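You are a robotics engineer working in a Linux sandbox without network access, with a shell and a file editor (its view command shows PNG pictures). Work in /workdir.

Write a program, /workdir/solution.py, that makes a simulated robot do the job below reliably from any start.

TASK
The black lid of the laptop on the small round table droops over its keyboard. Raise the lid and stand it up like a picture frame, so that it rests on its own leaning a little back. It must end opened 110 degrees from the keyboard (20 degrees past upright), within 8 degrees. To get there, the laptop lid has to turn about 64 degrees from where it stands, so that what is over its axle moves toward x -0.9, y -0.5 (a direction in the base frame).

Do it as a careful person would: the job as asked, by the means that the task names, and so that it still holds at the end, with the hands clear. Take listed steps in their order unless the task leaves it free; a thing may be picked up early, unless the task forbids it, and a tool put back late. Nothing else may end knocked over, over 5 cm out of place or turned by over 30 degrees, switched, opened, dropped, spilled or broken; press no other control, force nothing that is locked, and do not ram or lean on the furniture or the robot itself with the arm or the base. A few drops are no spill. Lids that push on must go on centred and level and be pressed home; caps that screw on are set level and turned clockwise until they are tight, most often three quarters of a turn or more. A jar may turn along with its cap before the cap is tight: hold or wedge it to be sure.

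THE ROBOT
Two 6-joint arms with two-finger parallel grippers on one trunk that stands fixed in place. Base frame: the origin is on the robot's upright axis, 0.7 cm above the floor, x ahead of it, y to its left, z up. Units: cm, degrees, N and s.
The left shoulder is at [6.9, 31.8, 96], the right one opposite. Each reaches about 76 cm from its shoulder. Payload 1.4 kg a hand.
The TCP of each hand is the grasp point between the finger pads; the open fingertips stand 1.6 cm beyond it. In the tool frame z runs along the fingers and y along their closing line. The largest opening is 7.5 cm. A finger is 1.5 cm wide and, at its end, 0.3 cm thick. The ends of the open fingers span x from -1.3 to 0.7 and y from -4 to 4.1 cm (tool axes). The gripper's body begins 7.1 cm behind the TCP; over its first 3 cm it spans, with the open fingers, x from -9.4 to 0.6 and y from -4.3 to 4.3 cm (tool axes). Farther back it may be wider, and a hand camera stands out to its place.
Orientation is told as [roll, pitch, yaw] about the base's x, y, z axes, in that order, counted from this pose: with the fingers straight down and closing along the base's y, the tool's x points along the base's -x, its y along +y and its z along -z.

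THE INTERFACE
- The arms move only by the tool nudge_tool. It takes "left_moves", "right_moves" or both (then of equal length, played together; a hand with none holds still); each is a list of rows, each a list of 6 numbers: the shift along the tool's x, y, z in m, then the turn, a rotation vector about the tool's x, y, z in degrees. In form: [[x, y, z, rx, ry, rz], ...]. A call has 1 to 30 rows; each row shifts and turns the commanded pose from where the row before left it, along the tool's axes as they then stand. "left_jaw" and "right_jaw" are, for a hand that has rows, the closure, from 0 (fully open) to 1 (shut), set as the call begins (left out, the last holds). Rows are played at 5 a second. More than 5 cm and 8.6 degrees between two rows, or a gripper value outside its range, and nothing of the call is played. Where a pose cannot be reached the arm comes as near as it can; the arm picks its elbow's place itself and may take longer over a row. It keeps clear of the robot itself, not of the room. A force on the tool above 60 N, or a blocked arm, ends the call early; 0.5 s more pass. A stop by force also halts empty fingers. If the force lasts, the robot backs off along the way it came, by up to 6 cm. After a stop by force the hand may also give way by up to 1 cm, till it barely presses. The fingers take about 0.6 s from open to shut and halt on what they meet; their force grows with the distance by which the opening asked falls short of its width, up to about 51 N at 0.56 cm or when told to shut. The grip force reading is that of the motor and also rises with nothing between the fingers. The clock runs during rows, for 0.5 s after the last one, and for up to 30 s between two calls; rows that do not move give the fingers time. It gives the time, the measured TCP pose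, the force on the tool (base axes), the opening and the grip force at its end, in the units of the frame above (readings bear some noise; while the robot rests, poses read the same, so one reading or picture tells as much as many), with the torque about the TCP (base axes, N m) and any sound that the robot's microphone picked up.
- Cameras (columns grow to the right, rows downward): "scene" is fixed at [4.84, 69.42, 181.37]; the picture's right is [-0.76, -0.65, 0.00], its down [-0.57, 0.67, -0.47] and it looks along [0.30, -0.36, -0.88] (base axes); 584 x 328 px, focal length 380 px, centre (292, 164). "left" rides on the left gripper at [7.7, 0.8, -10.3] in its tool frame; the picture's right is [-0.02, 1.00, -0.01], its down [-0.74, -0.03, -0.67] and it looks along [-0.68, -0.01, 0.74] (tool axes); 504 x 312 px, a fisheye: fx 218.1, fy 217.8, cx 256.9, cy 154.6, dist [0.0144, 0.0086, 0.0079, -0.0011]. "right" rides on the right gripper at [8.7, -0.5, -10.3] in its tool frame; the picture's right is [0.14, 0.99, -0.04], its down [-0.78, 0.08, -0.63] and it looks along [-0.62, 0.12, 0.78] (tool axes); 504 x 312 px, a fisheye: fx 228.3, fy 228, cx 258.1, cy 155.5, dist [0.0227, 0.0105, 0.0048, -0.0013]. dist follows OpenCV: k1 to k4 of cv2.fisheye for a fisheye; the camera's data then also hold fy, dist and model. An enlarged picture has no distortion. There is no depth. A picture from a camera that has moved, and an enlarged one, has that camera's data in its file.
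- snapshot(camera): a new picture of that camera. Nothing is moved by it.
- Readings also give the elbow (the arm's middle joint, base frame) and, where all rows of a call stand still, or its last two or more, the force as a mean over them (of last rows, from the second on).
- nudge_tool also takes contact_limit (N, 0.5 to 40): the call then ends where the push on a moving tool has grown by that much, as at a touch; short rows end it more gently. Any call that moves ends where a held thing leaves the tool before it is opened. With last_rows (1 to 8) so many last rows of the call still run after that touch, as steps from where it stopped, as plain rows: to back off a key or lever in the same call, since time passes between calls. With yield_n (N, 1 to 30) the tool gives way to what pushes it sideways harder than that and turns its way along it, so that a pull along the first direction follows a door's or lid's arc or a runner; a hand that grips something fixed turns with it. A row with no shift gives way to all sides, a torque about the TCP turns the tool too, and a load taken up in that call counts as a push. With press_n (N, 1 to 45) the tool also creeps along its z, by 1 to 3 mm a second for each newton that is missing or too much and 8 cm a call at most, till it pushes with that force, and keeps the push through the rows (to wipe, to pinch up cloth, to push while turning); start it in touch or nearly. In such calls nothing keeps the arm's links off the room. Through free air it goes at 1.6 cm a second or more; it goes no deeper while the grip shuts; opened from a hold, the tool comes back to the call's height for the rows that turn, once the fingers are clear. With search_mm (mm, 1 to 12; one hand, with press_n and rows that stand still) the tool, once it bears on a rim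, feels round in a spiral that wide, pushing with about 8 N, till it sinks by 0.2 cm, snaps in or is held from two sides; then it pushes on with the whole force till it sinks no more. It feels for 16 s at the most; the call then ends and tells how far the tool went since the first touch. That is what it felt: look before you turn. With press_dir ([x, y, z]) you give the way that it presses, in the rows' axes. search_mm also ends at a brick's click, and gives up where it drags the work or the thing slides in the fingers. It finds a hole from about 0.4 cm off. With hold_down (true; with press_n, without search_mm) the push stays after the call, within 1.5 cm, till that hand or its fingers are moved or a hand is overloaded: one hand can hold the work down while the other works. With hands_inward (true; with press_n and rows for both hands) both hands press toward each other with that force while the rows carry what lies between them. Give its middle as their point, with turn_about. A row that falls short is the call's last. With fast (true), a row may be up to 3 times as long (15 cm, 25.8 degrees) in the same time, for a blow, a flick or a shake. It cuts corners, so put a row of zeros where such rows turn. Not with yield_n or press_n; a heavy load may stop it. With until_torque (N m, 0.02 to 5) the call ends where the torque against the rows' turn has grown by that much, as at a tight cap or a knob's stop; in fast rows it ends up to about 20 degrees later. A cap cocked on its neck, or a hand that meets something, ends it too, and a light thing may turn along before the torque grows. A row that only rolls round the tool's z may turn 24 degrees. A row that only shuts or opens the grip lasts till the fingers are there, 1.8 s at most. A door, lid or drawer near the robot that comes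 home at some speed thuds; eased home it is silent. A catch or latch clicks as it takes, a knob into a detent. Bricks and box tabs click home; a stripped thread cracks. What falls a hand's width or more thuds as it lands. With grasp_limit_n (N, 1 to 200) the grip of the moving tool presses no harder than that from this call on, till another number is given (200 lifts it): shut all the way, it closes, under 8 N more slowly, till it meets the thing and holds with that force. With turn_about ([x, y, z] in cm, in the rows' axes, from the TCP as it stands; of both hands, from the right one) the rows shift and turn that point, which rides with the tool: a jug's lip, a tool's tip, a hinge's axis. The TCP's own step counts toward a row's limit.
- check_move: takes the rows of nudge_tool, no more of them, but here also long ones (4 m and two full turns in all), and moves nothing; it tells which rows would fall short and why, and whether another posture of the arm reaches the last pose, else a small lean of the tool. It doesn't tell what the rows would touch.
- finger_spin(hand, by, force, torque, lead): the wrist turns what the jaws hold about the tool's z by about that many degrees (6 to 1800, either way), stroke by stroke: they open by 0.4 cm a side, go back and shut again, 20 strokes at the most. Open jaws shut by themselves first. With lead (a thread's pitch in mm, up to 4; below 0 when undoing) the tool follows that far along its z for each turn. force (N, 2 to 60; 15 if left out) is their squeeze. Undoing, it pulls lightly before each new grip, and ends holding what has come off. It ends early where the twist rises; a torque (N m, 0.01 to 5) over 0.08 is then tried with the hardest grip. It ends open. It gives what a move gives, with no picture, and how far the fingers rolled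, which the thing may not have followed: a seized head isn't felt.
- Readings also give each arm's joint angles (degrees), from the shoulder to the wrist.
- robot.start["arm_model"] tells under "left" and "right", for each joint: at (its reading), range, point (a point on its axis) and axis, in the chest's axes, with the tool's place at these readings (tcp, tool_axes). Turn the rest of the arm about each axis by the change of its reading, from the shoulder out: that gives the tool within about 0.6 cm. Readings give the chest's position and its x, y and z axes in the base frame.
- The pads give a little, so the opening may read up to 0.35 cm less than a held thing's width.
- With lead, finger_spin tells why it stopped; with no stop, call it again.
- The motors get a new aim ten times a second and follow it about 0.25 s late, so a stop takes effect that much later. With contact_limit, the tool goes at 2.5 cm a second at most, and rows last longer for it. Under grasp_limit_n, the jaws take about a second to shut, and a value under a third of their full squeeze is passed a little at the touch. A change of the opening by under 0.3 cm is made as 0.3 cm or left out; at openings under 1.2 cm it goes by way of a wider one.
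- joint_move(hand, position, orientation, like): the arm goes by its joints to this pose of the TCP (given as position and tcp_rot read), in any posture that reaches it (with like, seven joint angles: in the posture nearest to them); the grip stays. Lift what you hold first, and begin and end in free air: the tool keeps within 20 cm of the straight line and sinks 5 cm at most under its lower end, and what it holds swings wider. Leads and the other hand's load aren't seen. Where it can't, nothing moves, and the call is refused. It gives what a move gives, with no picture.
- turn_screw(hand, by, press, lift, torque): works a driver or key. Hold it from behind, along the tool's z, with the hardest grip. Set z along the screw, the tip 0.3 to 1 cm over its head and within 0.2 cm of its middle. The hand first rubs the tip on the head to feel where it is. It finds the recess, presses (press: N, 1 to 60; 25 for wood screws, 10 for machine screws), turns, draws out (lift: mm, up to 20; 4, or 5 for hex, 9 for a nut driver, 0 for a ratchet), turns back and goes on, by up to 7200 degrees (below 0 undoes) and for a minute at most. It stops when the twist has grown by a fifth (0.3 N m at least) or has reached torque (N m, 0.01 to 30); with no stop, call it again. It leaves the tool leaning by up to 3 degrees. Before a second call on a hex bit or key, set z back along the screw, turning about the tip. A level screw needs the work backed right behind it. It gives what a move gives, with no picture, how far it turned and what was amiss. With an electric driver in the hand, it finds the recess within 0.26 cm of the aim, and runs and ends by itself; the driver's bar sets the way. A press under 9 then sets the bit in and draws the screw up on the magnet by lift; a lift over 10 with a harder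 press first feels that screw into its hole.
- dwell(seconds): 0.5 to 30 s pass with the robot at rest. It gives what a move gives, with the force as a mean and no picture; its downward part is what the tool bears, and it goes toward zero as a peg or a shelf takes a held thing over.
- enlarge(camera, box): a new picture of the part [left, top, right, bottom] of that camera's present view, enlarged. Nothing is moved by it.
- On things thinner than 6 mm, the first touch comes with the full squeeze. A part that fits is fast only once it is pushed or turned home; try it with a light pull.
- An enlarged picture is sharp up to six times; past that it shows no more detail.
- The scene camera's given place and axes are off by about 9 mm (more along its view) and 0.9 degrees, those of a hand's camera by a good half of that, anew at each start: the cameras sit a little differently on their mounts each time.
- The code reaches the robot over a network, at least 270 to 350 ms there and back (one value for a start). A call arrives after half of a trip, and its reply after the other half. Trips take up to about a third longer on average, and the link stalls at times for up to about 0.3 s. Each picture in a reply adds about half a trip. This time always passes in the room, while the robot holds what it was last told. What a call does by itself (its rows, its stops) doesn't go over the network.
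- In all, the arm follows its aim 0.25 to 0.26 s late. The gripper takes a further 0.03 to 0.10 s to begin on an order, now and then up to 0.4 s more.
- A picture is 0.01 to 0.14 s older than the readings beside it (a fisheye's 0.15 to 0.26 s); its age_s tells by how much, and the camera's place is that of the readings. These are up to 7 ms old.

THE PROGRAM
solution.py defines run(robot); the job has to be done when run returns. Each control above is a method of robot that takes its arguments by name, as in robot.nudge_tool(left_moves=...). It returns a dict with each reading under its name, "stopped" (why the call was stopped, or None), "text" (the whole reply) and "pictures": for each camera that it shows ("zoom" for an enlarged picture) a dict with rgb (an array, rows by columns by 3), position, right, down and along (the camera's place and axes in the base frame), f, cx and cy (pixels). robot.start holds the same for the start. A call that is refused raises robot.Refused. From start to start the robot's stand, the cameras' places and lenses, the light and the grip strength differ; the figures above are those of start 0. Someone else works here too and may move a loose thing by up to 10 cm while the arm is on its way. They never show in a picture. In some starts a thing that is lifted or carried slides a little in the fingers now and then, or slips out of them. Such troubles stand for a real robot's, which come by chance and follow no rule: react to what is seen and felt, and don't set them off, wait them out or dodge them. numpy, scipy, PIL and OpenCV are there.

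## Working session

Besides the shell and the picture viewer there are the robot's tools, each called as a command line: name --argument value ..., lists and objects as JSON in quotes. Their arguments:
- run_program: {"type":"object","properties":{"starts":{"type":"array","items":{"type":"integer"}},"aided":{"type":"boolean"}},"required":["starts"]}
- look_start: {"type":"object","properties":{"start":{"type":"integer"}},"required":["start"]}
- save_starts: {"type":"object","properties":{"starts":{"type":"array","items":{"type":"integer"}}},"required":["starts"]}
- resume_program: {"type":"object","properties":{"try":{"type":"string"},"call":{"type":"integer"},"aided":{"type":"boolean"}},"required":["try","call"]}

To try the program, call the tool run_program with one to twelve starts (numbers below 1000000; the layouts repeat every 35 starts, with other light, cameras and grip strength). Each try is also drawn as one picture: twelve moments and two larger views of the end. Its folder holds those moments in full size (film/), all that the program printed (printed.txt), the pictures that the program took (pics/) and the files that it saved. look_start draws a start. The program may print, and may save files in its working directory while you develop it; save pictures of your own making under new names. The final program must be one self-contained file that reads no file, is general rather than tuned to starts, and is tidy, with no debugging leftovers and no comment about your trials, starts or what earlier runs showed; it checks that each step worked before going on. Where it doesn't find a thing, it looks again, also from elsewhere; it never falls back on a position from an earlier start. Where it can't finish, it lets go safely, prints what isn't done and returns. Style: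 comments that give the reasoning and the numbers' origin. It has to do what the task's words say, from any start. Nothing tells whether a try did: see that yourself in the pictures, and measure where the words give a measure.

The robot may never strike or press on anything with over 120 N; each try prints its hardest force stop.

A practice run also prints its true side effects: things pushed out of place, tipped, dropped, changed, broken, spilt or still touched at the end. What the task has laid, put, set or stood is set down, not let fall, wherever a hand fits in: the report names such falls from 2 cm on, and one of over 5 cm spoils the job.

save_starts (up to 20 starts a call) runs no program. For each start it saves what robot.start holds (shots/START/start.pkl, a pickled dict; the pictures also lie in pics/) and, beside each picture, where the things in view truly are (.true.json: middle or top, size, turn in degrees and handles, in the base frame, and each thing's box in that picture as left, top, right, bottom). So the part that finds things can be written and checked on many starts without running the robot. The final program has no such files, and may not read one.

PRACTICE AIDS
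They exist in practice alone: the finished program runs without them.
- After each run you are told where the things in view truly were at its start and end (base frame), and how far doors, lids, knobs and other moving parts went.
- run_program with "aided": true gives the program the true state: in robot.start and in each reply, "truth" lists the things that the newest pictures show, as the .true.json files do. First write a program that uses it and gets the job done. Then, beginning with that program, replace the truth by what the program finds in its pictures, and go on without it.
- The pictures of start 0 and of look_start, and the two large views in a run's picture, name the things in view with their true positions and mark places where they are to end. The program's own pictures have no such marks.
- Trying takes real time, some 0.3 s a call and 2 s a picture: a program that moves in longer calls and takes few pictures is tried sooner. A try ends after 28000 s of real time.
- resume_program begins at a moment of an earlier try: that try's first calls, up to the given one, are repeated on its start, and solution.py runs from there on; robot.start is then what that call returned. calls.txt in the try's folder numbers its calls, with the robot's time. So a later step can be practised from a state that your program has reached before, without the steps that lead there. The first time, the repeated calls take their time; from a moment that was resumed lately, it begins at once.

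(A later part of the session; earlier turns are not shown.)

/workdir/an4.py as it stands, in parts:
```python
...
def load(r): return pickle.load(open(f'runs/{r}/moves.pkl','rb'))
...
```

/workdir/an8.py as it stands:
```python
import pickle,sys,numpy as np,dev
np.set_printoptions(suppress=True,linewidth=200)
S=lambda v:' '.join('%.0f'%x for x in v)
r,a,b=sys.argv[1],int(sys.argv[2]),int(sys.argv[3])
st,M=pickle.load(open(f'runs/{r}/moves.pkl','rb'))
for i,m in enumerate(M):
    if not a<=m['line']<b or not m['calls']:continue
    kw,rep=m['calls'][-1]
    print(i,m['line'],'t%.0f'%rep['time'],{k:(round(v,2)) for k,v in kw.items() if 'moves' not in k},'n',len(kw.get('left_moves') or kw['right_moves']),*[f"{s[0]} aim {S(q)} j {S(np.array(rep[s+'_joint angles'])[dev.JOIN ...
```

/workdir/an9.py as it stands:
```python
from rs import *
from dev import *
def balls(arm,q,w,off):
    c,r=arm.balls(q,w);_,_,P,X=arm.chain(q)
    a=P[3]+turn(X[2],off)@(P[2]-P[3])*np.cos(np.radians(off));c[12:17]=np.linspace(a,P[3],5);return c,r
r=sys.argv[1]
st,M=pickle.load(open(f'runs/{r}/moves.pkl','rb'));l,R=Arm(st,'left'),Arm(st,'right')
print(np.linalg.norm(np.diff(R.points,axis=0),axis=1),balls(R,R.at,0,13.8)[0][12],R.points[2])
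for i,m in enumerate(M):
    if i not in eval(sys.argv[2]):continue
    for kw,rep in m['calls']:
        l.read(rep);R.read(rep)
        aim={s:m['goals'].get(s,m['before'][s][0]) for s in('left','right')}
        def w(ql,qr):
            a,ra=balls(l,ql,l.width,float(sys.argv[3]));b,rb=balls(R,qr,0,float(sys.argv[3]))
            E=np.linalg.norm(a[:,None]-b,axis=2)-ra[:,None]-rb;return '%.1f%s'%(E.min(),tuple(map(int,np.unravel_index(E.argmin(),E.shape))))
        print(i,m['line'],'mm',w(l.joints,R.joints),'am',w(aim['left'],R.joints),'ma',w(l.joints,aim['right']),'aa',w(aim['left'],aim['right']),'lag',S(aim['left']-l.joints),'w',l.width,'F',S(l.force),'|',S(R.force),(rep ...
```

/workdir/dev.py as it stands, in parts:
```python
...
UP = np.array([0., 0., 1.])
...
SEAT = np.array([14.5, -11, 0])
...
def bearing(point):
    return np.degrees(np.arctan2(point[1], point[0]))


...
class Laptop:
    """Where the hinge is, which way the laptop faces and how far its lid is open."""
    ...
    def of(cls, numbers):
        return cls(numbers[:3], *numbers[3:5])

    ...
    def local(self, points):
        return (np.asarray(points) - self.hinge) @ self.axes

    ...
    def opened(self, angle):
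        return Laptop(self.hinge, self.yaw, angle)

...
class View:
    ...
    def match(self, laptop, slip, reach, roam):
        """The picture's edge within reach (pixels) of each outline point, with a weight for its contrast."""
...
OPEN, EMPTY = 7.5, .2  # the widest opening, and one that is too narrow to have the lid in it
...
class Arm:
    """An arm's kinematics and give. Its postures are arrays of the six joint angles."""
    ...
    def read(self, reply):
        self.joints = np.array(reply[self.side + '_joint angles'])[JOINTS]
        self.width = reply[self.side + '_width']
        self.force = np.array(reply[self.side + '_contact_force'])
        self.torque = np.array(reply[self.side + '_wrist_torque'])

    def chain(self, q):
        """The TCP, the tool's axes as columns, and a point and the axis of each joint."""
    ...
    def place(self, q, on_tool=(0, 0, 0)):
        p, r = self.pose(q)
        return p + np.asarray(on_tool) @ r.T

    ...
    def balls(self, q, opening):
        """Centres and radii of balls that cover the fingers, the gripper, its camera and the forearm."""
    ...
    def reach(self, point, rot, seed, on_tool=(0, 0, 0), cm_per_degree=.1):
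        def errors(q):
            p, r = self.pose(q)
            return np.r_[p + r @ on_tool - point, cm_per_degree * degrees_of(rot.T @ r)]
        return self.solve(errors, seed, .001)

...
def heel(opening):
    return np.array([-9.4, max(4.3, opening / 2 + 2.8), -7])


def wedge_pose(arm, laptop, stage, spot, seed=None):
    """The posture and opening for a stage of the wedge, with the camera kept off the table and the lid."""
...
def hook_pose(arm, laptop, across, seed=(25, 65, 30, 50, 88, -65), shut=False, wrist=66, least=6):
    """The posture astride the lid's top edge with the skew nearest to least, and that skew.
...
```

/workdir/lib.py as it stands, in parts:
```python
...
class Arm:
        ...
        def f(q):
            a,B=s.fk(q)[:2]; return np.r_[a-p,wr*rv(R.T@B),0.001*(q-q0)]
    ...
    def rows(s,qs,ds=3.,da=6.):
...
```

View /workdir/runs/047_start78/film.png

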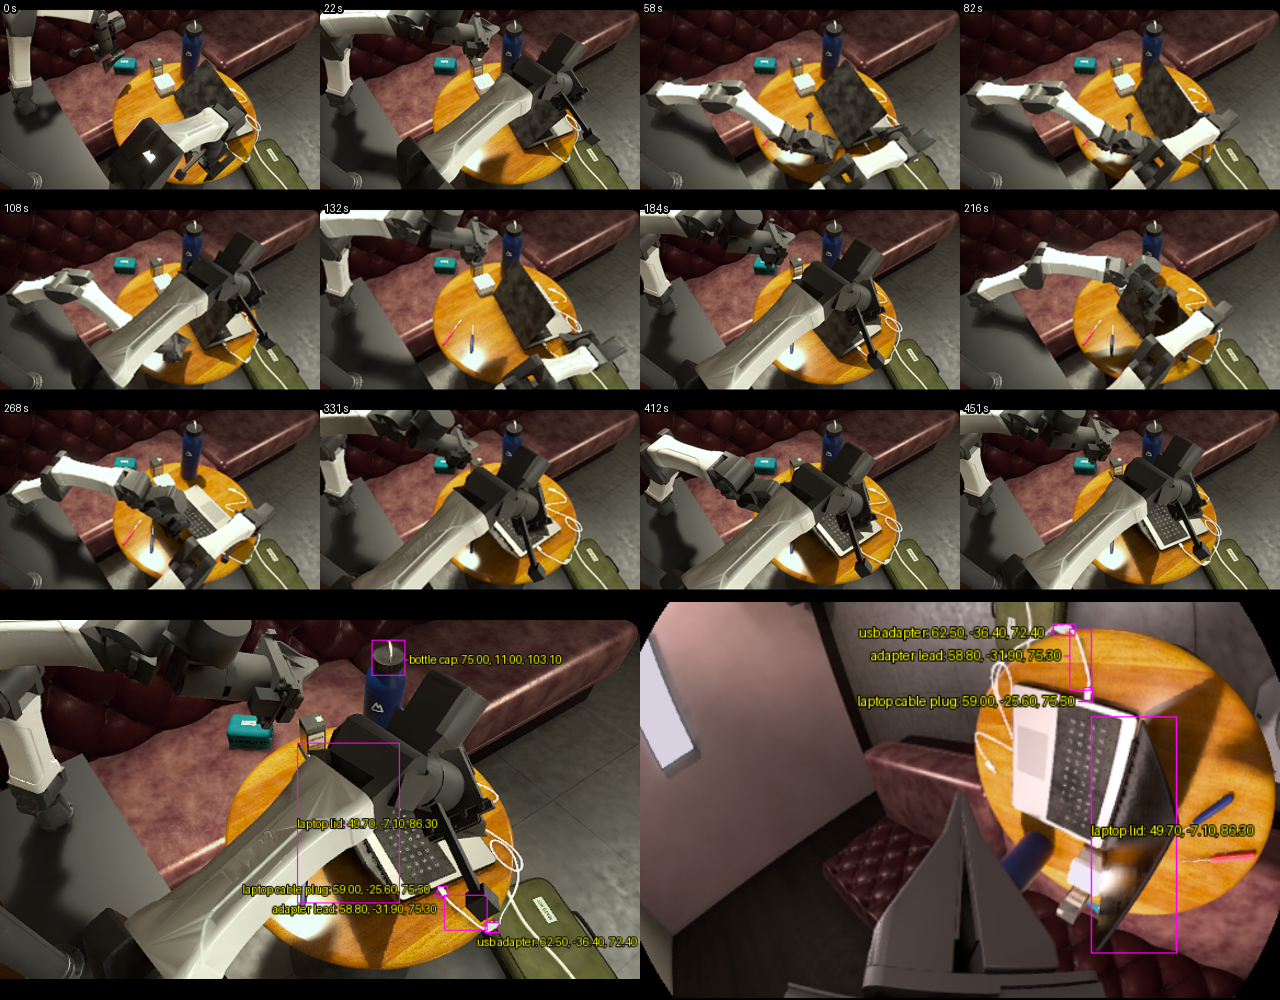

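```bash
cd /workdir && python an9.py 047_start78 "list(range(108,118))+[125,140,155]" 14; python - <<'EOF'
import pickle,re
st,M=pickle.load(open('/workdir/runs/047_start78/moves.pkl','rb'))
print(M[114]['calls'][-1][1]['text'][:900])
seen={}
for i,m in enumerate(M):
    for kw,r in m['calls']:
        for l in r['text'].splitlines():
            k=re.sub(r'-?[\d.]+','#',l)
            seen.setdefault(k,[]).append(i)
for k,v in seen.items():
    if len(v)<200: print(k[:200],v[:20])
EOF
python an8.py 047_start78 100 105 | cut -c1-150;  python an8.py 047_start78 117 120 | cut -c1-150
```

```text
[ 4.55 26.4  25.22  8.38  5.3 ] [ 22.83 -29.9  124.8 ] [ 19.84 -29.92 119.58]
108 53 mm 3.6(7, 13) am 5.0(3, 13) ma 4.2(7, 12) aa 2.7(3, 13) lag 2 4 3 9 -5 1 w 2.91 F 1 5 9 | 1 -1 34 
109 54 mm 3.2(3, 13) am 3.4(3, 13) ma 3.6(7, 12) aa 2.7(3, 13) lag 2 3 2 7 -3 1 w 2.57 F 9 -2 8 | -5 0 33 
110 55 mm 3.0(3, 13) am 2.9(3, 13) ma 3.4(7, 12) aa 2.8(7, 12) lag 2 3 1 6 1 1 w 2.47 F 8 0 8 | -2 0 33 
111 56 mm 2.9(3, 13) am 2.6(3, 13) ma 3.3(7, 12) aa 2.5(7, 12) lag 3 1 4 3 3 1 w 2.39 F 7 0 5 | -9 2 32 
112 57 mm 2.9(3, 13) am 2.2(3, 13) ma 3.2(7, 12) aa 2.2(7, 12) lag 3 2 2 4 3 1 w 2.42 F 2 5 5 | -7 1 32 
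113 58 mm 2.8(3, 13) am 3.2(3, 13) ma 3.2(7, 12) aa 2.1(3, 12) lag 4 1 8 4 1 2 w 2.39 F 2 5 6 | 2 1 32 
114 59 mm 2.9(3, 13) am 4.8(3, 13) ma 3.2(7, 12) aa 2.5(3, 12) lag 4 3 7 8 -1 3 w 2.34 F 6 -1 9 | -8 2 31 
115 60 mm 2.8(3, 13) am 4.8(17, 12) ma 3.3(7, 12) aa 3.8(3, 12) lag 5 4 7 11 -2 3 w 2.29 F -0 9 5 | -11 0 31 
116 61 mm 2.7(3, 13) am 4.7(17, 12) ma 3.2(7, 12) aa 5.8(17, 12) lag 5 4 12 11 -5 5 w 2.26 F 6 3 10 | -14 3 31 
117 62 mm 2.8(3, 13) am 4.7(17, 12) ma 3.2(7, 12) aa 5.4(17, 12) lag 6 4 15 12 -6 5 w 2.16 F 6 4 13 | -7 1 32 
125 70 mm 2.9(3, 13) am 5.5(17, 12) ma 3.1(7, 12) aa 5.3(17, 12) lag 7 4 20 10 -5 5 w 1.59 F 3 6 17 | 1 -1 31 
140 85 mm 3.2(3, 13) am 7.1(17, 12) ma 3.1(7, 12) aa 6.1(17, 12) lag 8 8 20 7 -1 6 w 0.94 F -0 8 18 | -1 -2 31 
155 100 mm 3.6(3, 12) am 5.0(17, 12) ma 2.7(3, 12) aa 3.9(3, 12) lag 4 4 9 -2 8 2 w 0.62 F -6 10 12 | 0 -2 31 
time: 248.2
left_position: [47.47, -15.14, 96.04]
left_tcp_rot: [35.7, -15.6, -105.0]
left_contact_force: [5.7, -0.7, 8.6]
left_wrist_torque: [-0.09, 1.2, -0.29]
left_width: 2.34
left_gripper_force: 42.5
left_joint angles: [53.5, 61.2, 0.0, 25.5, 56.2, 101.1, -50.2]
left_elbow: [20.9, 9.81, 108.69]
left hand out of reach, approached as far as the arm can: row 1 (row 1: the arm would meet the other arm; short by 1.3 cm and 3.0 degrees)
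right_position: [62.48, -24.06, 76.59]
right_tcp_rot: [24.1, -24.6, 11.8]
right_contact_force: [-8.1, 1.8, 30.9]
right_wrist_torque: [0.16, 0.14, -0.06]
right_width: 0.0
right_gripper_force: 44.2
right_joint angles: [-1.2, 81.0, 0.0, 24.9, 55.7, 61.1, -13.5]
right_elbow: [34.09, -30.6, 100.2]
left joints allow a turn about the tool's z of: [0.0, 0.0]
right joints allow a turn about the tool's z of: [140.0, 0.0]
the right forearm leant on something, up to 15
right joints allow a turn about the tool's z of: [#, #] [0, 1, 4, 5, 8, 9, 10, 11, 12, 13, 19, 20, 21, 22, 23, 24, 25, 26, 27, 28]
left joints allow a turn about the tool's z of: [#, #] [2, 3, 6, 7, 14, 15, 16, 17, 18, 21, 22, 23, 24, 25, 26, 27, 28, 29, 30, 31]
left_mean force: [#, #, #] [75, 158, 170, 171, 187, 198, 214, 227]
right_mean force: [#, #, #] [75, 158, 170, 171, 187, 198, 214, 227]
the right forearm leant on something, up to # N [110, 111, 112, 113, 114, 115, 116, 117, 118, 119, 120, 121, 122, 123, 124, 125, 126, 127, 128, 129]
left hand out of reach, approached as far as the arm can: row # (row #: the arm would meet the other arm; short by # cm and # degrees) [111, 112, 113, 114, 115, 119, 122, 123, 126, 138, 139, 142, 155, 156]
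right hand out of reach, approached as far as the arm can: row # (row #: the arm would meet the other arm; short by # cm and # degrees) [155, 156]
155 100 t303 {'grasp_limit_n': 55.05, 'left_jaw': 1.0} n 9 l aim 63 61 44 61 111 -40 j 58 56 35 63 103 -42 w0.62 r aim -1 93 31 56 76 -18 j -2 82 23 5
156 101 t304 {'grasp_limit_n': 52.38, 'left_jaw': 1.0} n 7 l aim 61 63 29 62 120 -39 j 58 57 35 63 102 -42 w0.6 r aim -1 94 31 62 75 -17 j -2 82 23 56
157 102 t307 {'grasp_limit_n': 8} n 8 l aim 58 56 35 63 101 -42 j 55 59 30 66 90 -46 w0.7 
158 102 t308 {'grasp_limit_n': 200, 'left_jaw': 0.0} n 5 l aim 59 55 35 64 101 -42 j 55 61 30 71 85 -47 w7.49 
159 102 t310 {} n 5 l aim 60 44 37 70 102 -41 j 54 58 17 84 84 -48 w7.49 
160 103 t314 {} n 11 r aim -1 80 24 56 60 -13 j -1 68 47 39 60 -14 w0.0 
161 103 t315 {'right_jaw': 1.0} n 2 r aim -1 78 24 57 59 -13 j -1 65 50 36 60 -14 w0.0 
162 103 t316 {'right_jaw': 1.0} n 2 r aim -4 76 24 60 58 -16 j -4 62 52 37 59 -16 w0.0 
163 103 t318 {'right_jaw': 1.0} n 8 r aim -16 68 25 70 55 -28 j -17 51 58 46 53 -28 w0.0 
164 103 t321 {'right_jaw': 1.0} n 6 r aim -6 32 53 66 77 -40 j -6 15 82 45 77 -40 w0.0 
165 103 t323 {'right_jaw': 1.0} n 6 r aim 5 -3 81 61 99 -51 j 8 -22 106 45 102 -51 w0.0 
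166 103 t324 {'right_jaw': 1.0} n 1 r aim 6 -13 93 53 100 -51 j 7 -13 94 53 101 -52 w0.0 
167 103 t325 {'right_jaw': 1.0} n 1 r aim 5 -3 81 61 99 -51 j 6 -4 82 61 99 -52 w0.0 
168 103 t326 {'left_jaw': 1.0} n 4 l aim 57 29 51 59 113 -58 j 48 44 35 70 93 -64 w0.0 
169 103 t328 {'left_jaw': 1.0} n 4 l aim 55 15 64 48 125 -75 j 43 30 49 58 102 -79 w0.0 
170 103 t329 {'right_jaw': 1.0} n 1 r aim 5 -3 81 61 99 -51 j 6 -4 82 61 99 -52 w0.0 
171 103 t330 {'right_jaw': 1.0} n 1 r aim 5 -3 81 61 99 -51 j 6 -4 82 61 99 -52 w0.0 
172 103 t331 {'left_jaw': 1.0} n 2 l aim 49 22 57 53 113 -77 j 48 22 57 53 113 -78 w0.0 
173 103 t333 {'left_jaw': 1.0} n 2 l aim 55 15 64 48 125 -75 j 54 14 64 48 124 -76 w0.0 
174 104 t341 {'right_jaw': 1.0} n 6 r aim -5 30 57 66 77 -40 j -5 29 58 65 78 -41 w0.0 
175 104 t343 {'right_jaw': 1.0} n 6 r aim -16 63 33 70 55 -28 j -16 63 34 70 56 -29 w0.0 
197 117 t384 {'grasp_limit_n': 8} n 9 l aim 55 55 35 72 104 -43 j 55 54 36 70 105 -44 w0.68 
198 117 t385 {'grasp_limit_n': 200, 'left_jaw': 0.0} n 4 l aim 55 51 40 70 104 -43 j 55 52 40 70 105 -44 w7.49 
199 117 t387 {} n 5 l aim 58 38 45 70 105 -44 j 57 38 45 70 105 -44 w7.49 
200 118 t390 {} n 9 r aim -1 81 24 55 60 -12 j -1 78 28 53 60 -12 w0.0 
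201 118 t391 {'right_jaw': 1.0} n 2 r aim -1 78 24 56 59 -11 j -1 77 26 55 60 -12 w0.0 
202 118 t392 {'right_jaw': 1.0} n 2 r aim -4 76 24 58 58 -14 j -4 75 29 56 59 -15 w0.0 
203 118 t395 {'right_jaw': 1.0} n 8 r aim -17 68 24 70 55 -27 j -16 69 24 70 56 -27 w0.0 
204 118 t397 {'right_jaw': 1.0} n 6 r aim -6 33 52 65 77 -40 j -6 34 52 66 77 -40 w0.0 
205 118 t399 {'right_jaw': 1.0} n 6 r aim 5 -2 79 60 98 -53 j 5 -1 79 61 98 -53 w0.0 
206 118 t401 {'left_jaw': 1.0} n 4 l aim 56 27 54 59 114 -60 j 56 27 54 59 114 -60 w0.0 
207 118 t402 {'left_jaw': 1.0} n 4 l aim 53 15 64 47 124 -77 j 54 15 64 47 123 -77 w0.0 
208 119 t410 {'left_jaw': 0.0} n 4 l aim 58 28 55 59 118 -59 j 57 26 56 58 119 -60 w7.49 
209 119 t412 {'left_jaw': 0.0} n 4 l aim 62 40 46 70 113 -41 j 61 38 47 69 114 -41 w7.49 
```

```bash
cd /workdir && cat > an15.py <<'EOF'
import pickle,re,glob,sys
for d in sorted(glob.glob('runs/0[3-9]*_start*')):
    if d[5:]<sys.argv[1]: continue
    try: st,M=pickle.load(open(d+'/moves.pkl','rb'));log=open(d+'/log.txt').read().splitlines()+['end']
    except Exception: continue
    seen={}
    for i,m in enumerate(M):
        for kw,r in m['calls']:
            for l in r['text'].splitlines():
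                if re.match(r'(time|left_|right_|chest|(left|right) joints allow)',l): continue
                k=re.sub(r'-?\d[\d.]*','#',l);k=re.sub(r'out of reach.*\(row #: ([^;]*).*',r'\1',k)[:48]
                seen.setdefault(k,[]).append((i,log[m['line']].split()[0],float((re.findall(r'-?\d[\d.]*',l) or [0])[-1])))
    for k,v in seen.items(): print(d[5:],k,len(v),'calls %d-%d'%(v[0][0],v[-1][0]),*{x[1] for x in v},'max',max(x[2] for x in v))
EOF
python an15.py 046
```

```text
046_start45 stopped in row # (left hand): the held thing lef 1 calls 127-127 pull max 2.0
046_start58 stopped in row # (left hand): the held thing lef 1 calls 129-129 pull max 3.0
046_start58 stops so far: #, the hardest at # N 94 calls 130-223 off pull pinched seated ease sight straddled guide max 102.0
046_start58 stopped in row # (right hand): the force on the  1 calls 130-130 off max 102.0
047_start45 the left forearm leant on something, up to # N 2 calls 175-176 pull max 5.0
047_start73 heard: thud 1 calls 399-399 sight max 0.0
047_start73 stopped in row # (right hand): the held thing le 1 calls 399-399 sight max 3.0
047_start78 the right forearm leant on something, up to # N 48 calls 110-157 pull ease off max 24.0
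047_start78 left hand the arm would meet the other arm 14 calls 111-156 pull ease max 3.0
047_start78 right hand the arm would meet the other arm 2 calls 155-156 ease max 1.0
```

```bash
cd /workdir && grep -n "" runs/047_start73/log.txt | sed 's/w[0-9.]* [0-9.]* F.*//' | sed -n '24,42p'; grep -n -E "^(pull|ease|sight|strad)" runs/047_start73/log.txt | sed 's/ F .*//;s/err.*//' | tail -n +16 | awk '{printf "%s;", $0} END{print ""}' | sed 's/pull //g;s/ 0.0;/;/g' | cut -c1-3000
```

```text
24:sight 60(0 0)0 err [ 1.6 -0.1 -0.4  0.2  0.6] shares [0.8  0.89]
25:seated st 0 f 147 h -114 z 15 
26:straddled skew 69 est 64 r 225 
27:drag d 0 s 69 F0 -2 F1 0 F2 0 F3 0 e0 -0 e1 1 e2 -2 e3 -1 e4 0 e5 -1 
28:drag d 10 s 67 F0 -2 F1 0 F2 -0 F3 0 e0 -9 e1 -1 e2 -4 e3 -9 e4 -2 e5 0 
29:drag d 20 s 64 F0 -3 F1 -0 F2 -2 F3 -0 e0 -16 e1 -4 e2 -6 e3 -12 e4 -0 e5 0 
30:drag d 20 s 64 F0 -5 F1 -1 F2 -3 F3 -0 e0 -16 e1 -4 e2 -7 e3 -11 e4 -1 e5 -0 
31:drag d 20 s 64 F0 -7 F1 -1 F2 -5 F3 -0 e0 -16 e1 -4 e2 -6 e3 -4 e4 -1 e5 -0 
32:drag d 20 s 64 F0 -9 F1 -2 F2 -6 F3 -1 e0 -16 e1 -4 e2 -9 e3 1 e4 -1 e5 -0 
33:drag d 20 s 64 F0 -11 F1 -2 F2 -5 F3 -1 e0 -16 e1 -3 e2 -8 e3 2 e4 -1 e5 0 
34:drag d 20 s 64 F0 -13 F1 -3 F2 -5 F3 -1 e0 -16 e1 -4 e2 -9 e3 2 e4 -2 e5 0 
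35:drag d 20 s 64 F0 -15 F1 -3 F2 -5 F3 -1 e0 -13 e1 -5 e2 -9 e3 4 e4 -2 e5 1 
36:drag d 20 s 64 F0 -17 F1 -4 F2 -4 F3 -1 e0 -13 e1 -4 e2 -7 e3 3 e4 -2 e5 -0 
37:drag d 20 s 64 F0 -18 F1 -4 F2 -4 F3 -2 e0 -13 e1 -4 e2 -10 e3 4 e4 -2 e5 0 
38:off  
39:sight 59(0 0)1 err [ 1.4 -0.2 -0.4 -0.   0.6] shares [0.79 0.76 0.87]
40:sight 59(0 0)1 err [ 1.5 -0.2 -0.4  0.1  0.6] shares [0.78 0.88]
41:seated st 0 f 148 h -116 z 14 
42:straddled skew 70 est 62 r 226 
95:sight 56(-2 0)3 ;96:sight 55(-2 0)3 ;98:straddled skew 74 est 58 r 225 w7.5;99:s 69 T 0 est 60 r 229 f 1 h -1 z 0 w7.5;100:s 67 T 2 est 61 r 230 f 1 h -1 z -0 w7.5;101:s 66 T 6 est 62 r 231 f 1 h -1 z -1 w7.5;102:s 65 T 10 est 62 r 232 f 0 h -1 z -0 w7.5;103:s 65 T 15 est 62 r 234 f 1 h -1 z -0 w7.5;104:s 64 T 20 est 62 r 233 f 0 h -1 z -0 w7.5;105:s 64 T 22 est 62 r 233 f 0 h -1 z -1 w7.5;106:s 64 T 24 est 62 r 233 f 0 h -1 z -1 w7.5;107:s 64 T 25 est 63 r 232 f 0 h -1 z -1 w7.5;108:s 64 T 26 est 63 r 233 f 0 h -1 z -1 w7.5;109:s 63 T 27 est 63 r 233 f 1 h -1 z 0 w7.5;110:s 63 T 26 est 63 r 234 f 1 h -1 z 0 w7.5;111:s 63 T 26 est 63 r 234 f 1 h -1 z 0 w7.5;112:s 62 T 25 est 63 r 234 f 1 h -1 z 0 w7.5;113:s 62 T 25 est 64 r 235 f 1 h -1 z 0 w7.5;114:s 62 T 24 est 64 r 235 f 1 h -1 z 0 w7.5;115:s 60 T 26 est 64 r 235 f 1 h -1 z 0 w7.5;116:s 59 T 25 est 64 r 236 f 1 h -1 z 0 w7.5;117:s 59 T 25 est 64 r 236 f 1 h -1 z 0 w7.5;118:s 59 T 24 est 64 r 235 f 1 h -1 z 0 w7.5;119:s 59 T 25 est 64 r 235 f 1 h -1 z 0 w7.5;120:s 59 T 25 est 65 r 236 f 1 h -1 z 0 w7.5;121:s 58 T 24 est 65 r 235 f 1 h -1 z 0 w7.5;122:s 58 T 23 est 65 r 236 f 1 h -2 z -0 w7.5;123:s 58 T 23 est 65 r 236 f 1 h -2 z -0 w7.5;124:s 58 T 22 est 65 r 236 f 1 h -2 z -0 w7.5;125:s 57 T 22 est 65 r 237 f 1 h -2 z -0 w7.5;126:s 57 T 22 est 65 r 236 f 1 h -2 z -0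 w7.5;127:s 57 T 23 est 65 r 237 f 1 h -2 z -0 w7.5;128:s 57 T 22 est 65 r 236 f 1 h -2 z -0 w7.5;129:s 57 T 22 est 65 r 235 f 1 h -2 z -0 w7.5;130:s 57 T 23 est 65 r 237 f 0 h -1 z -0 w7.5;131:s 57 T 22 est 65 r 237 f 0 h -1 z -0 w7.5;132:s 56 T 22 est 65 r 237 f 0 h -1 z -0 w7.5;133:s 56 T 21 est 65 r 237 f 0 h -1 z -0 w7.5;134:s 57 T 21 est 66 r 236 f 0 h -1 z -0 w7.5;135:s 56 T 21 est 66 r 236 f 1 h -1 z -0 w7.5;136:s 56 T 22 est 66 r 237 f 1 h -1 z -0 w7.5;137:s 56 T 23 est 66 r 236 f 1 h -1 z -0 w7.5;138:s 58 T 23 est 66 r 235 f 1 h -1 z -0 w6.9;139:s 58 T 25 est 66 r 236 f 1 h -1 z -0 w6.3;140:ease est 66 w6.3;141:ease est 66 w6.3;143:sight 58(-2 0)4 ;144:sight 58(-2 0)4 ;146:straddled skew 71 est 61 r 225 w7.5;147:s 66 T 0 est 63 r 228 f 1 h -0 z 0 w7.5;148:s 64 T 2 est 64 r 230 f 0 h -1 z -0 w7.5;149:s 62 T 6 est 64 r 232 f 1 h -0 z 0 w7.5;150:s 60 T 10 est 65 r 233 f 1 h -0 z 0 w7.5;151:s 59 T 15 est 65 r 233 f 1 h -1 z -1 w7.5;152:s 58 T 20 est 65 r 233 f 1 h -1 z 0 w7.5;153:s 58 T 25 est 65 r 233 f 1 h -1 z -0 w7.5;154:s 57 T 25 est 65 r 233 f 1 h -1 z -0 w7.5;155:s 57 T 25 est 66 r 235 f 1 h -0 z 0 w7.5;156:s 56 T 24 est 66 r 234 f 1 h -0 z 0 w7.5;157:s 56 T 24 est 66 r 234 f 1 h -0 z 0 w7.5;158:s 57 T 26 est 67 r 235 f 0 h -0 z -1 w6.8;159:s 57 T 26 est 67 r 234 f 0 h -0 z -1 w6.6;160:s 58 T 27 est 67 r 232 f 0 h -0 z -1 w6.6;161:s 58 T 29 est 67 r 235 f 0 h -0 z -1 w6.6;162:s 58 T 27 est 67 r 233 f 0 h -0 z -1 w6.6;163:s 58 T 29 est 67 r 232 f 0 h -0 z -1 w6.6;164:s 58 T 31 est 67 r 235 f 0 h -0 z -1 w6.6;165:s 57 T 28 est 67 r 235 f 0 h -0 z -1 w6.5;166:s 57 T 28 est 67 r 232 f 0 h -1 z -1 w6.4;167:s 57 T 30 est 6
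```

```bash
cd /workdir && cat rs.py | head -30; python - <<'EOF'
import pickle,numpy as np,dev
from dev import *
for r in('047_start75','047_start45'):
    st,M=pickle.load(open(f'runs/{r}/moves.pkl','rb'));data=pickle.load(open(f'runs/{r}/data.pkl','rb'));L=Laptop.of(data[0]['true']);R=Arm(st,'right')
    for s in(-1,0,1,1.6,2,2.5,3,3.6,4,5,6):
        o=[]
        for lift,op in((0,None),(1.5,0),(3,0),(3,3)):
            q,w=wedge_pose(R,L,s,SEAT+lift*UP);p=L.local(R.place(q,heel(w if op is None else op)));o.append('%.0f(h%.0f)'%(bearing(p[::2]),p[1]))
        print(s,*o,'| corner',L.local(R.place(wedge_pose(R,L,s,SEAT)[0],heel(w)*[1,-1,1])).round(0))
EOF
```

```text
import sys; sys.path.insert(0,'/workdir')
import pickle, numpy as np, dev
from lib import truth, lidframe
S=lambda v,d=0:' '.join(f'%.{d}f'%x for x in v)
def job(robot,run,k):
    """Job in the state right after sight number k (from 0) of that run"""
    st,M=pickle.load(open(f'/workdir/runs/{run}/moves.pkl','rb'));D=pickle.load(open(f'/workdir/runs/{run}/data.pkl','rb'))
    lines=open(f'/workdir/runs/{run}/log.txt').read().split('\n');ln=[i for i,l in enumerate(lines) if l.startswith('sight')][k]
    class Px:
        start=dict(st,pictures={})
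        def __getattr__(s,n): return getattr(robot,n)
    dev.find_table=lambda p:np.r_[50,0,74.];j=dev.Job(Px())
    m=next(m for m in M if m['line']>ln)
    for a in(j.left,j.right): a.aim,a.joints=m['before'][a.side];a.width=0
    j.laptop=dev.Laptop.of(D[k]['fit'][:len(j.laptop.numbers())]);j.home=dev.Laptop.of(D[k]['home'][:len(j.laptop.numbers())]);j.slips=dict(zip(D[1]['views'],D[1]['slips']))
    j.laptop=j.laptop.opened(j.laptop.angle);j.busy=True
    return j
def true(robot,j):
    for c in('scene','left','right'):
        t=truth(robot.snapshot(camera=c),'laptop lid')
        if t:break
    O,f,h,th=lidframe(t);return dev.Laptop(O,dev.bearing(f),th)
def show(robot,j):
    L=true(robot,j);return '%.1f(%s)%.0f'%(L.angle,S(j.home.local(L.world(dev.CENTRE))-dev.CENTRE,1),L.yaw-j.home.yaw)
def verbose(): dev.LOG=lambda j,tag,**k:tag!='sight' and print(tag,' '.join('%s %.0f'%x for x in k.items()),'w%.1f'%j.left.width)
-1 38(h-10) 41(h-10) 44(h-10) 44(h-10) | corner [ 21. -17.  10.]
0 28(h-17) 31(h-17) 34(h-17) 34(h-17) | corner [ 23. -22.   4.]
1 35(h-15) 38(h-15) 41(h-15) 41(h-15) | corner [ 23. -20.   7.]
1.6 39(h-13) 42(h-13) 45(h-13) 45(h-13) | corner [ 22. -18.   9.]
2 41(h-12) 44(h-12) 47(h-12) 47(h-12) | corner [ 22. -17.  10.]
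2.5 45(h-11) 47(h-11) 50(h-11) 50(h-11) | corner [ 21. -15.  11.]
3 48(h-10) 51(h-10) 53(h-10) 53(h-10) | corner [ 20. -14.  12.]
3.6 51(h-10) 54(h-10) 57(h-10) 57(h-10) | corner [ 19. -13.  13.]
4 55(h-10) 57(h-10) 59(h-10) 59(h-10) | corner [ 19. -13.  13.]
5 67(h-10) 62(h-10) 64(h-10) 64(h-10) | corner [ 19. -12.  13.]
6 72(h-10) 66(h-10) 68(h-10) 68(h-10) | corner [ 17. -11.  13.]
-1 42(h-11) 45(h-11) 48(h-11) 48(h-11) | corner [ 19. -18.  11.]
0 31(h-18) 34(h-18) 37(h-18) 37(h-18) | corner [ 20. -23.   4.]
1 37(h-15) 40(h-15) 43(h-15) 43(h-15) | corner [ 20. -21.   7.]
1.6 40(h-14) 43(h-14) 46(h-14) 46(h-14) | corner [ 20. -20.   9.]
2 42(h-12) 45(h-12) 48(h-12) 48(h-12) | corner [ 20. -19.  10.]
2.5 45(h-11) 48(h-11) 50(h-11) 50(h-11) | corner [ 19. -17.  11.]
3 47(h-10) 50(h-10) 53(h-10) 53(h-10) | corner [ 19. -15.  12.]
3.6 51(h-9) 53(h-9) 56(h-9) 56(h-9) | corner [ 18. -14.  13.]
4 54(h-9) 56(h-9) 58(h-9) 58(h-9) | corner [ 18. -14.  13.]
5 66(h-8) 62(h-9) 64(h-9) 64(h-9) | corner [ 18. -13.  13.]
6 71(h-8) 65(h-9) 67(h-8) 67(h-8) | corner [ 17. -12.  13.]
```

```bash
cd /workdir && cat > an16.py <<'EOF'
import pickle,glob,sys,numpy as np,dev
from dev import *
for d in sorted(glob.glob('runs/0[4-9]*_start*')):
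    if d[5:]<sys.argv[1]: continue
    st,M=pickle.load(open(d+'/moves.pkl','rb'));data=pickle.load(open(d+'/data.pkl','rb'));log=open(d+'/log.txt').read().splitlines()+['end']
    l,R=Arm(st,'left'),Arm(st,'right')
    def gap(ql,w,qr):
        a,ra=l.balls(ql,w);b,rb=R.balls(qr,0);E=np.linalg.norm(a[:,None]-b,axis=2)-ra[:,None]-rb;return E.min(),tuple(map(int,np.unravel_index(E.argmin(),E.shape)))
    for n,line in enumerate(log):
        if line.startswith('straddled') and log[n+1].startswith('pull') and log[n-1].startswith('seated'):
            L=Laptop.of(data[sum(x.startswith('sight') for x in log[:n])-1]['near']);steep='st -1' in log[n-1]
            e=next(k for k in range(n+1,len(log)) if not log[k].startswith('pull'));act=[]
            for m in M:
                if n<m['line']<e:
                    r=m['calls'][-1][1];l.read(r);R.read(r);act.append((*gap(l.joints,l.width,R.joints),log[m['line']].split()[6]))
                    if len(act)==1: qr=R.joints
            o=[]
            for ac in(-8,-4.5,-1,2.5):
                g=[]
                for ang in np.linspace(L.angle,114,5):
                    q,s=hook_pose(l,L.opened(ang),ac);g.append(gap(q,OPEN if s>40 else 3,qr)[0])
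                o.append('%.1f'%min(g))
            print(d[5:],'S' if steep else 'F','ang %.0f yaw %.0f'%(L.angle,L.yaw),'act %.1f %s %s'%min(act),'plan',*o)
EOF
python an16.py 046
```

```text
046_start45 S ang 58 yaw -5 act 5.4 (3, 16) 57 plan 2.6 5.7 8.4 11.2
046_start57 S ang 61 yaw -14 act 5.4 (3, 15) 59 plan 3.2 5.6 8.3 11.2
046_start58 S ang 57 yaw -8 act 4.5 (3, 16) 56 plan 1.9 4.8 7.3 10.2
046_start58 S ang 59 yaw -9 act 4.8 (3, 16) 58 plan 1.6 4.6 7.4 10.2
047_start45 S ang 58 yaw -3 act 5.0 (3, 16) 55 plan 2.0 5.3 8.3 11.1
047_start45 S ang 59 yaw 1 act 4.5 (3, 13) 106 plan 1.2 4.3 7.4 10.7
047_start58 S ang 58 yaw -9 act 4.8 (3, 16) 57 plan 2.2 5.1 7.8 10.6
047_start70 F ang 45 yaw 24 act 9.2 (7, 13) 111 plan 9.0 12.5 15.1 17.3
047_start71 S ang 69 yaw -15 act 4.0 (3, 13) 109 plan 2.2 5.2 8.5 11.8
047_start72 S ang 64 yaw -14 act 5.9 (3, 15) 70 plan 3.6 6.3 8.7 11.4
047_start73 S ang 56 yaw -12 act 6.5 (3, 16) 63 plan 3.0 6.2 9.5 12.2
047_start73 S ang 58 yaw -12 act 5.9 (3, 14) 89 plan 2.9 6.1 9.3 12.0
047_start73 S ang 87 yaw -13 act 5.7 (3, 14) 86 plan 3.1 6.3 9.4 12.7
047_start74 S ang 58 yaw -7 act 4.7 (3, 15) 57 plan 2.0 5.0 7.7 10.4
047_start75 F ang 66 yaw -6 act 10.3 (7, 14) 66 plan 9.1 12.4 15.8 19.2
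047_start75 S ang 67 yaw 0 act 4.8 (3, 15) 66 plan 1.3 4.5 7.8 11.2
047_start76 S ang 67 yaw -6 act 6.1 (3, 14) 108 plan 3.0 6.2 9.4 12.7
047_start77 F ang 54 yaw 26 act 8.6 (7, 13) 112 plan 8.8 12.3 15.8 18.4
047_start78 S ang 63 yaw -4 act 2.7 (3, 13) 94 plan -0.5 2.0 4.9 8.1
047_start79 F ang 65 yaw 28 act 7.4 (7, 13) 111 plan 8.0 11.5 14.9 18.4
```

```bash
cd /workdir && python an9.py 047_start45 "range(172,180)" 14; python - <<'EOF'
import pickle,numpy as np
from dev import *
d='runs/047_start45';st,M=pickle.load(open(d+'/moves.pkl','rb'));log=open(d+'/log.txt').read().splitlines();l,R=Arm(st,'left'),Arm(st,'right')
for i in range(173,178):
    r=M[i]['calls'][-1][1];l.read(r);R.read(r);a,ra=l.balls(l.joints,l.width);b,rb=R.balls(R.joints,0);E=np.linalg.norm(a[12:,None]-b,axis=2)-ra[12:,None]-rb
    print(log[M[i]['line']][:30],l.joints.round(),M[i]['goals']['left'].round(),E.min().round(1))
print(l.low,l.high)
EOF
```

```text
[ 4.55 26.4  25.22  8.39  5.3 ] [ 22.94 -30.07 124.78] [ 19.92 -30.06 119.58]
172 82 mm 5.0(3, 13) am 4.8(3, 13) ma 6.1(7, 12) aa 5.6(3, 13) lag 3 1 2 5 0 -3 w 2.23 F 14 -2 8 | -3 1 34 
173 83 mm 4.7(3, 13) am 5.0(3, 13) ma 5.8(7, 12) aa 5.4(3, 12) lag 3 1 2 2 2 -4 w 1.41 F 10 2 7 | -4 2 34 
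174 84 mm 4.5(3, 13) am 4.6(3, 13) ma 5.3(7, 12) aa 4.6(3, 12) lag 3 1 1 -0 7 -3 w 0.73 F 8 2 6 | -2 1 34 
175 85 mm 4.6(3, 13) am 4.7(3, 13) ma 4.8(3, 12) aa 4.2(3, 12) lag 3 1 2 -2 9 -2 w 0.76 F 8 0 5 | -1 1 32 
176 86 mm 5.0(3, 13) am 5.2(3, 13) ma 4.6(3, 12) aa 4.2(3, 12) lag 2 1 2 -2 9 -3 w 0.78 F 6 1 8 | -0 1 32 
177 87 mm 5.3(3, 13) am 5.3(3, 13) ma 4.5(3, 12) aa 4.2(3, 12) lag 2 1 2 -3 9 -3 w 0.79 F 4 -0 6 | -1 -0 33 
178 88 mm 5.5(3, 13) am 6.3(3, 12) ma 4.6(3, 12) aa 4.6(3, 12) lag 2 1 2 -1 6 -3 w 0.76 F 5 -0 7 | -0 -1 33 
179 89 mm 5.5(3, 13) am 5.4(3, 12) ma 4.8(3, 12) aa 4.6(3, 12) lag 1 0 -0 -0 2 0 w 0.58 F 2 0 -1 | -0 -0 33 
pull s 16 T 36 est 99 r 209 f  [ 50.  36.  69.  57.  97. -37.] [ 53.  37.  71.  60.  99. -40.] 10.2
pull s 10 T 30 est 106 r 209 f [ 53.  35.  71.  59. 100. -33.] [ 56.  36.  72.  59. 107. -36.] 9.1
pull s 6 T 23 est 111 r 211 f  [ 56.  34.  74.  58. 106. -29.] [ 59.  35.  76.  56. 115. -31.] 7.9
pull s 6 T 21 est 113 r 211 f  [ 58.  33.  78.  54. 110. -28.] [ 61.  34.  80.  52. 118. -30.] 7.9
ease est 114 w0.8 0.0 F [ 4. - [ 59.  32.  79.  53. 111. -27.] [ 61.  33.  81.  50. 119. -30.] 8.0
[-140.  -80.   24.  -80.   10. -110.] [165. 110. 148.  70. 170. 115.]
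```

```bash
cd /workdir && python an8.py 047_start45 85 87 | cut -c1-60; ls runs/047_start45/film; python an15.py 030 | grep -i lean
```

```text
175 85 t373 {'grasp_limit_n': 58.83, 'left_jaw': 1.0} n 4 l 
176 86 t375 {'grasp_limit_n': 58.21, 'left_jaw': 1.0} n 2 l 
00_0s.png
01_32s.png
02_53s.png
03_88s.png
04_112s.png
05_156s.png
06_188s.png
07_235s.png
08_292s.png
09_376s.png
10_409s.png
11_444s.png
039_start54 the left forearm leant on something, up to # N 2 calls 97-98 pull max 11.0
039_start58 the left forearm leant on something, up to # N 9 calls 151-224 sight end max 13.0
039_start68 the right forearm leant on something, up to # N 15 calls 191-367 sight off pull straddled max 23.0
047_start45 the left forearm leant on something, up to # N 2 calls 175-176 pull max 5.0
047_start78 the right forearm leant on something, up to # N 48 calls 110-157 off pull ease max 24.0
```

```bash
cd /workdir && python - <<'EOF'
import pickle,numpy as np
from dev import *
for d,I in(('039_start54',range(95,101)),('039_start58',range(150,225)),('047_start45',range(174,178))):
    st,M=pickle.load(open('runs/'+d+'/moves.pkl','rb'));l,R=Arm(st,'left'),Arm(st,'right')
    for i in I:
        r=M[i]['calls'][-1][1];l.read(r);R.read(r);a,ra=l.balls(l.joints,l.width);b,rb=R.balls(R.joints,0);E=np.linalg.norm(a[8:,None]-b,axis=2)-ra[8:,None]-rb
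        if 'leant' in r['text'] or len(I)<9: print(d,i,'leant' in r['text'],l.joints.round(),E.min().round(1),np.unravel_index(E.argmin(),E.shape)[0]+8,np.unravel_index(E.argmin(),E.shape)[1],a[12].round())
from PIL import Image
Image.open('runs/047_start45/film/09_376s.png').save('pics/t.png')
EOF
```

```text
039_start54 95 False [ 50.  14. 106.  56. 119.  -9.] 7.5 8 13 [ 13.  21. 127.]
039_start54 96 False [ 53.  15. 107.  57. 122.  -5.] 7.0 8 13 [ 13.  20. 127.]
039_start54 97 True [ 55.  16. 107.  57. 124.  -2.] 6.8 17 12 [ 13.  20. 127.]
039_start54 98 True [ 56.  16. 107.  57. 125.  -1.] 6.8 17 12 [ 13.  20. 126.]
039_start54 99 False [ 55.  16. 107.  58. 125.  -2.] 6.9 17 12 [ 13.  20. 127.]
039_start54 100 False [ 54.  15. 104.  60. 125.  -4.] 7.4 8 13 [ 13.  21. 127.]
039_start58 151 True [120. -31. 124.  70. 157. -67.] 38.3 8 11 [ 12.  40. 125.]
039_start58 214 True [ 97. -13. 112.  75. 116. -55.] 28.3 8 12 [  6.  33. 128.]
039_start58 215 True [ 97. -12. 109.  76. 113. -65.] 26.1 11 12 [  6.  33. 128.]
039_start58 216 True [ 97.  -9. 106.  75. 110. -74.] 23.1 11 12 [  6.  32. 128.]
039_start58 220 True [ 97. -14. 114.  79. 118. -46.] 29.0 8 12 [  6.  33. 128.]
039_start58 221 True [ 97. -14. 114.  79. 118. -46.] 28.4 8 12 [  6.  33. 128.]
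039_start58 222 True [ 97. -14. 114.  79. 118. -46.] 31.7 8 11 [  6.  33. 128.]
039_start58 223 True [ 97. -14. 114.  79. 117. -51.] 31.7 8 11 [  6.  33. 128.]
039_start58 224 True [ 96. -14. 112.  77. 116. -55.] 31.3 8 11 [  6.  33. 128.]
047_start45 174 False [ 53.  35.  71.  59. 100. -33.] 7.6 8 12 [ 17.  15. 124.]
047_start45 175 True [ 56.  34.  74.  58. 106. -29.] 6.9 8 12 [ 16.  14. 124.]
047_start45 176 True [ 58.  33.  78.  54. 110. -28.] 7.1 8 12 [ 16.  14. 124.]
047_start45 177 False [ 59.  32.  79.  53. 111. -27.] 7.2 8 12 [ 15.  14. 124.]
```

View /workdir/runs/047_start45/film/09_376s.png

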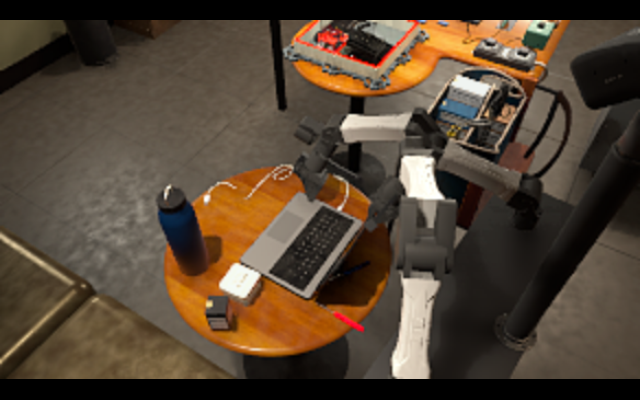

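```bash
cd /workdir && python - <<'EOF'
import pickle,glob,numpy as np
from dev import *
np.set_printoptions(precision=0,suppress=True,linewidth=200)
out=[]
for d in sorted(glob.glob('runs/0[3-4]*')):
    try: st,M=pickle.load(open(d+'/moves.pkl','rb'))
    except Exception: continue
    l,R=Arm(st,'left'),Arm(st,'right');rows=[]
    for i,m in enumerate(M):
        if not m['calls']: continue
        r=m['calls'][-1][1];l.read(r);R.read(r);p,rot,P,X=l.chain(l.joints);_,_,Q,Y=R.chain(R.joints)
        b=R.balls(R.joints,0)[0];T=np.vstack([np.linspace(Q[1],Q[2],20),np.linspace(b[12],Q[3],20)])
        E=np.linalg.norm(P[4]-T,axis=1);rows.append((E.min(),'left forearm leant' in r['text'],d[5:],i,E.argmin(),(T[E.argmin()]-p)@rot,(P[3:]-p)@rot,X[4]@rot*10))
    out+=[x for x in rows if x[1] and x[0]<30]+[min(rows,key=lambda x:x[0])]
for x in sorted(out,key=lambda x:x[0])[:16]: print('%.1f'%x[0],*x[1:6])
print(out[0][6:],)
EOF
```

```text
Traceback (most recent call last):
  File "<stdin>", line 14, in <module>
ValueError: min() iterable argument is empty
```

```bash
cd /workdir && cat > an17.py <<'EOF'
import pickle,glob,numpy as np
from dev import *
np.set_printoptions(precision=0,suppress=True,linewidth=200)
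out=[]
for d in sorted(glob.glob('runs/0[3-9]*')):
    try: st,M=pickle.load(open(d+'/moves.pkl','rb'))
    except Exception: continue
    l,R=Arm(st,'left'),Arm(st,'right');rows=[]
    for i,m in enumerate(M):
        if not m['calls']: continue
        r=m['calls'][-1][1];l.read(r);R.read(r);p,rot,P,X=l.chain(l.joints);_,_,Q,Y=R.chain(R.joints)
        b=R.balls(R.joints,0)[0];T=np.vstack([np.linspace(Q[1],Q[2],20),np.linspace(b[12],Q[3],20)])
        E=np.linalg.norm(P[4]-T,axis=1);rows.append((E.min(),'left forearm leant' in r['text'],d[5:],i,E.argmin(),(T[E.argmin()]-p)@rot,(P[3:]-p)@rot,X[4]@rot*10))
    if rows: out+=[x for x in rows if x[1] and x[0]<30]+[min(rows,key=lambda x:x[0])]
for x in sorted(out,key=lambda x:x[0])[:14]: print('%.1f'%x[0],*x[1:6])
print(out[-1][6:],)
EOF
python an17.py
```

```text
9.4 False 039_start42 50 29 [-17.   2. -15.]
11.7 False 045_start58 247 28 [-17.   6. -12.]
12.5 False 039_start51 276 19 [-20.   1. -13.]
13.4 True 039_start54 97 20 [-21.  -5. -14.]
13.4 True 039_start54 97 20 [-21.  -5. -14.]
13.4 True 039_start54 98 20 [-21.  -5. -14.]
14.2 True 047_start45 176 20 [-21.   3. -11.]
14.2 True 047_start45 176 20 [-21.   3. -11.]
14.3 False 045_start45 146 20 [-20.   4. -10.]
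14.3 True 047_start45 175 20 [-21.   1. -11.]
14.5 False 045_start57 137 24 [-19.   7. -10.]
14.7 False 046_start57 145 17 [-21.   5. -12.]
14.8 False 047_start75 181 20 [-21.   5. -11.]
15.0 False 039_start53 91 37 [-17.  11. -23.]
(array([[ -2.,   1., -24.],
       [ -5.,   4., -17.],
       [ -4.,  -0., -13.]]), array([-2., 10.,  0.]))
```

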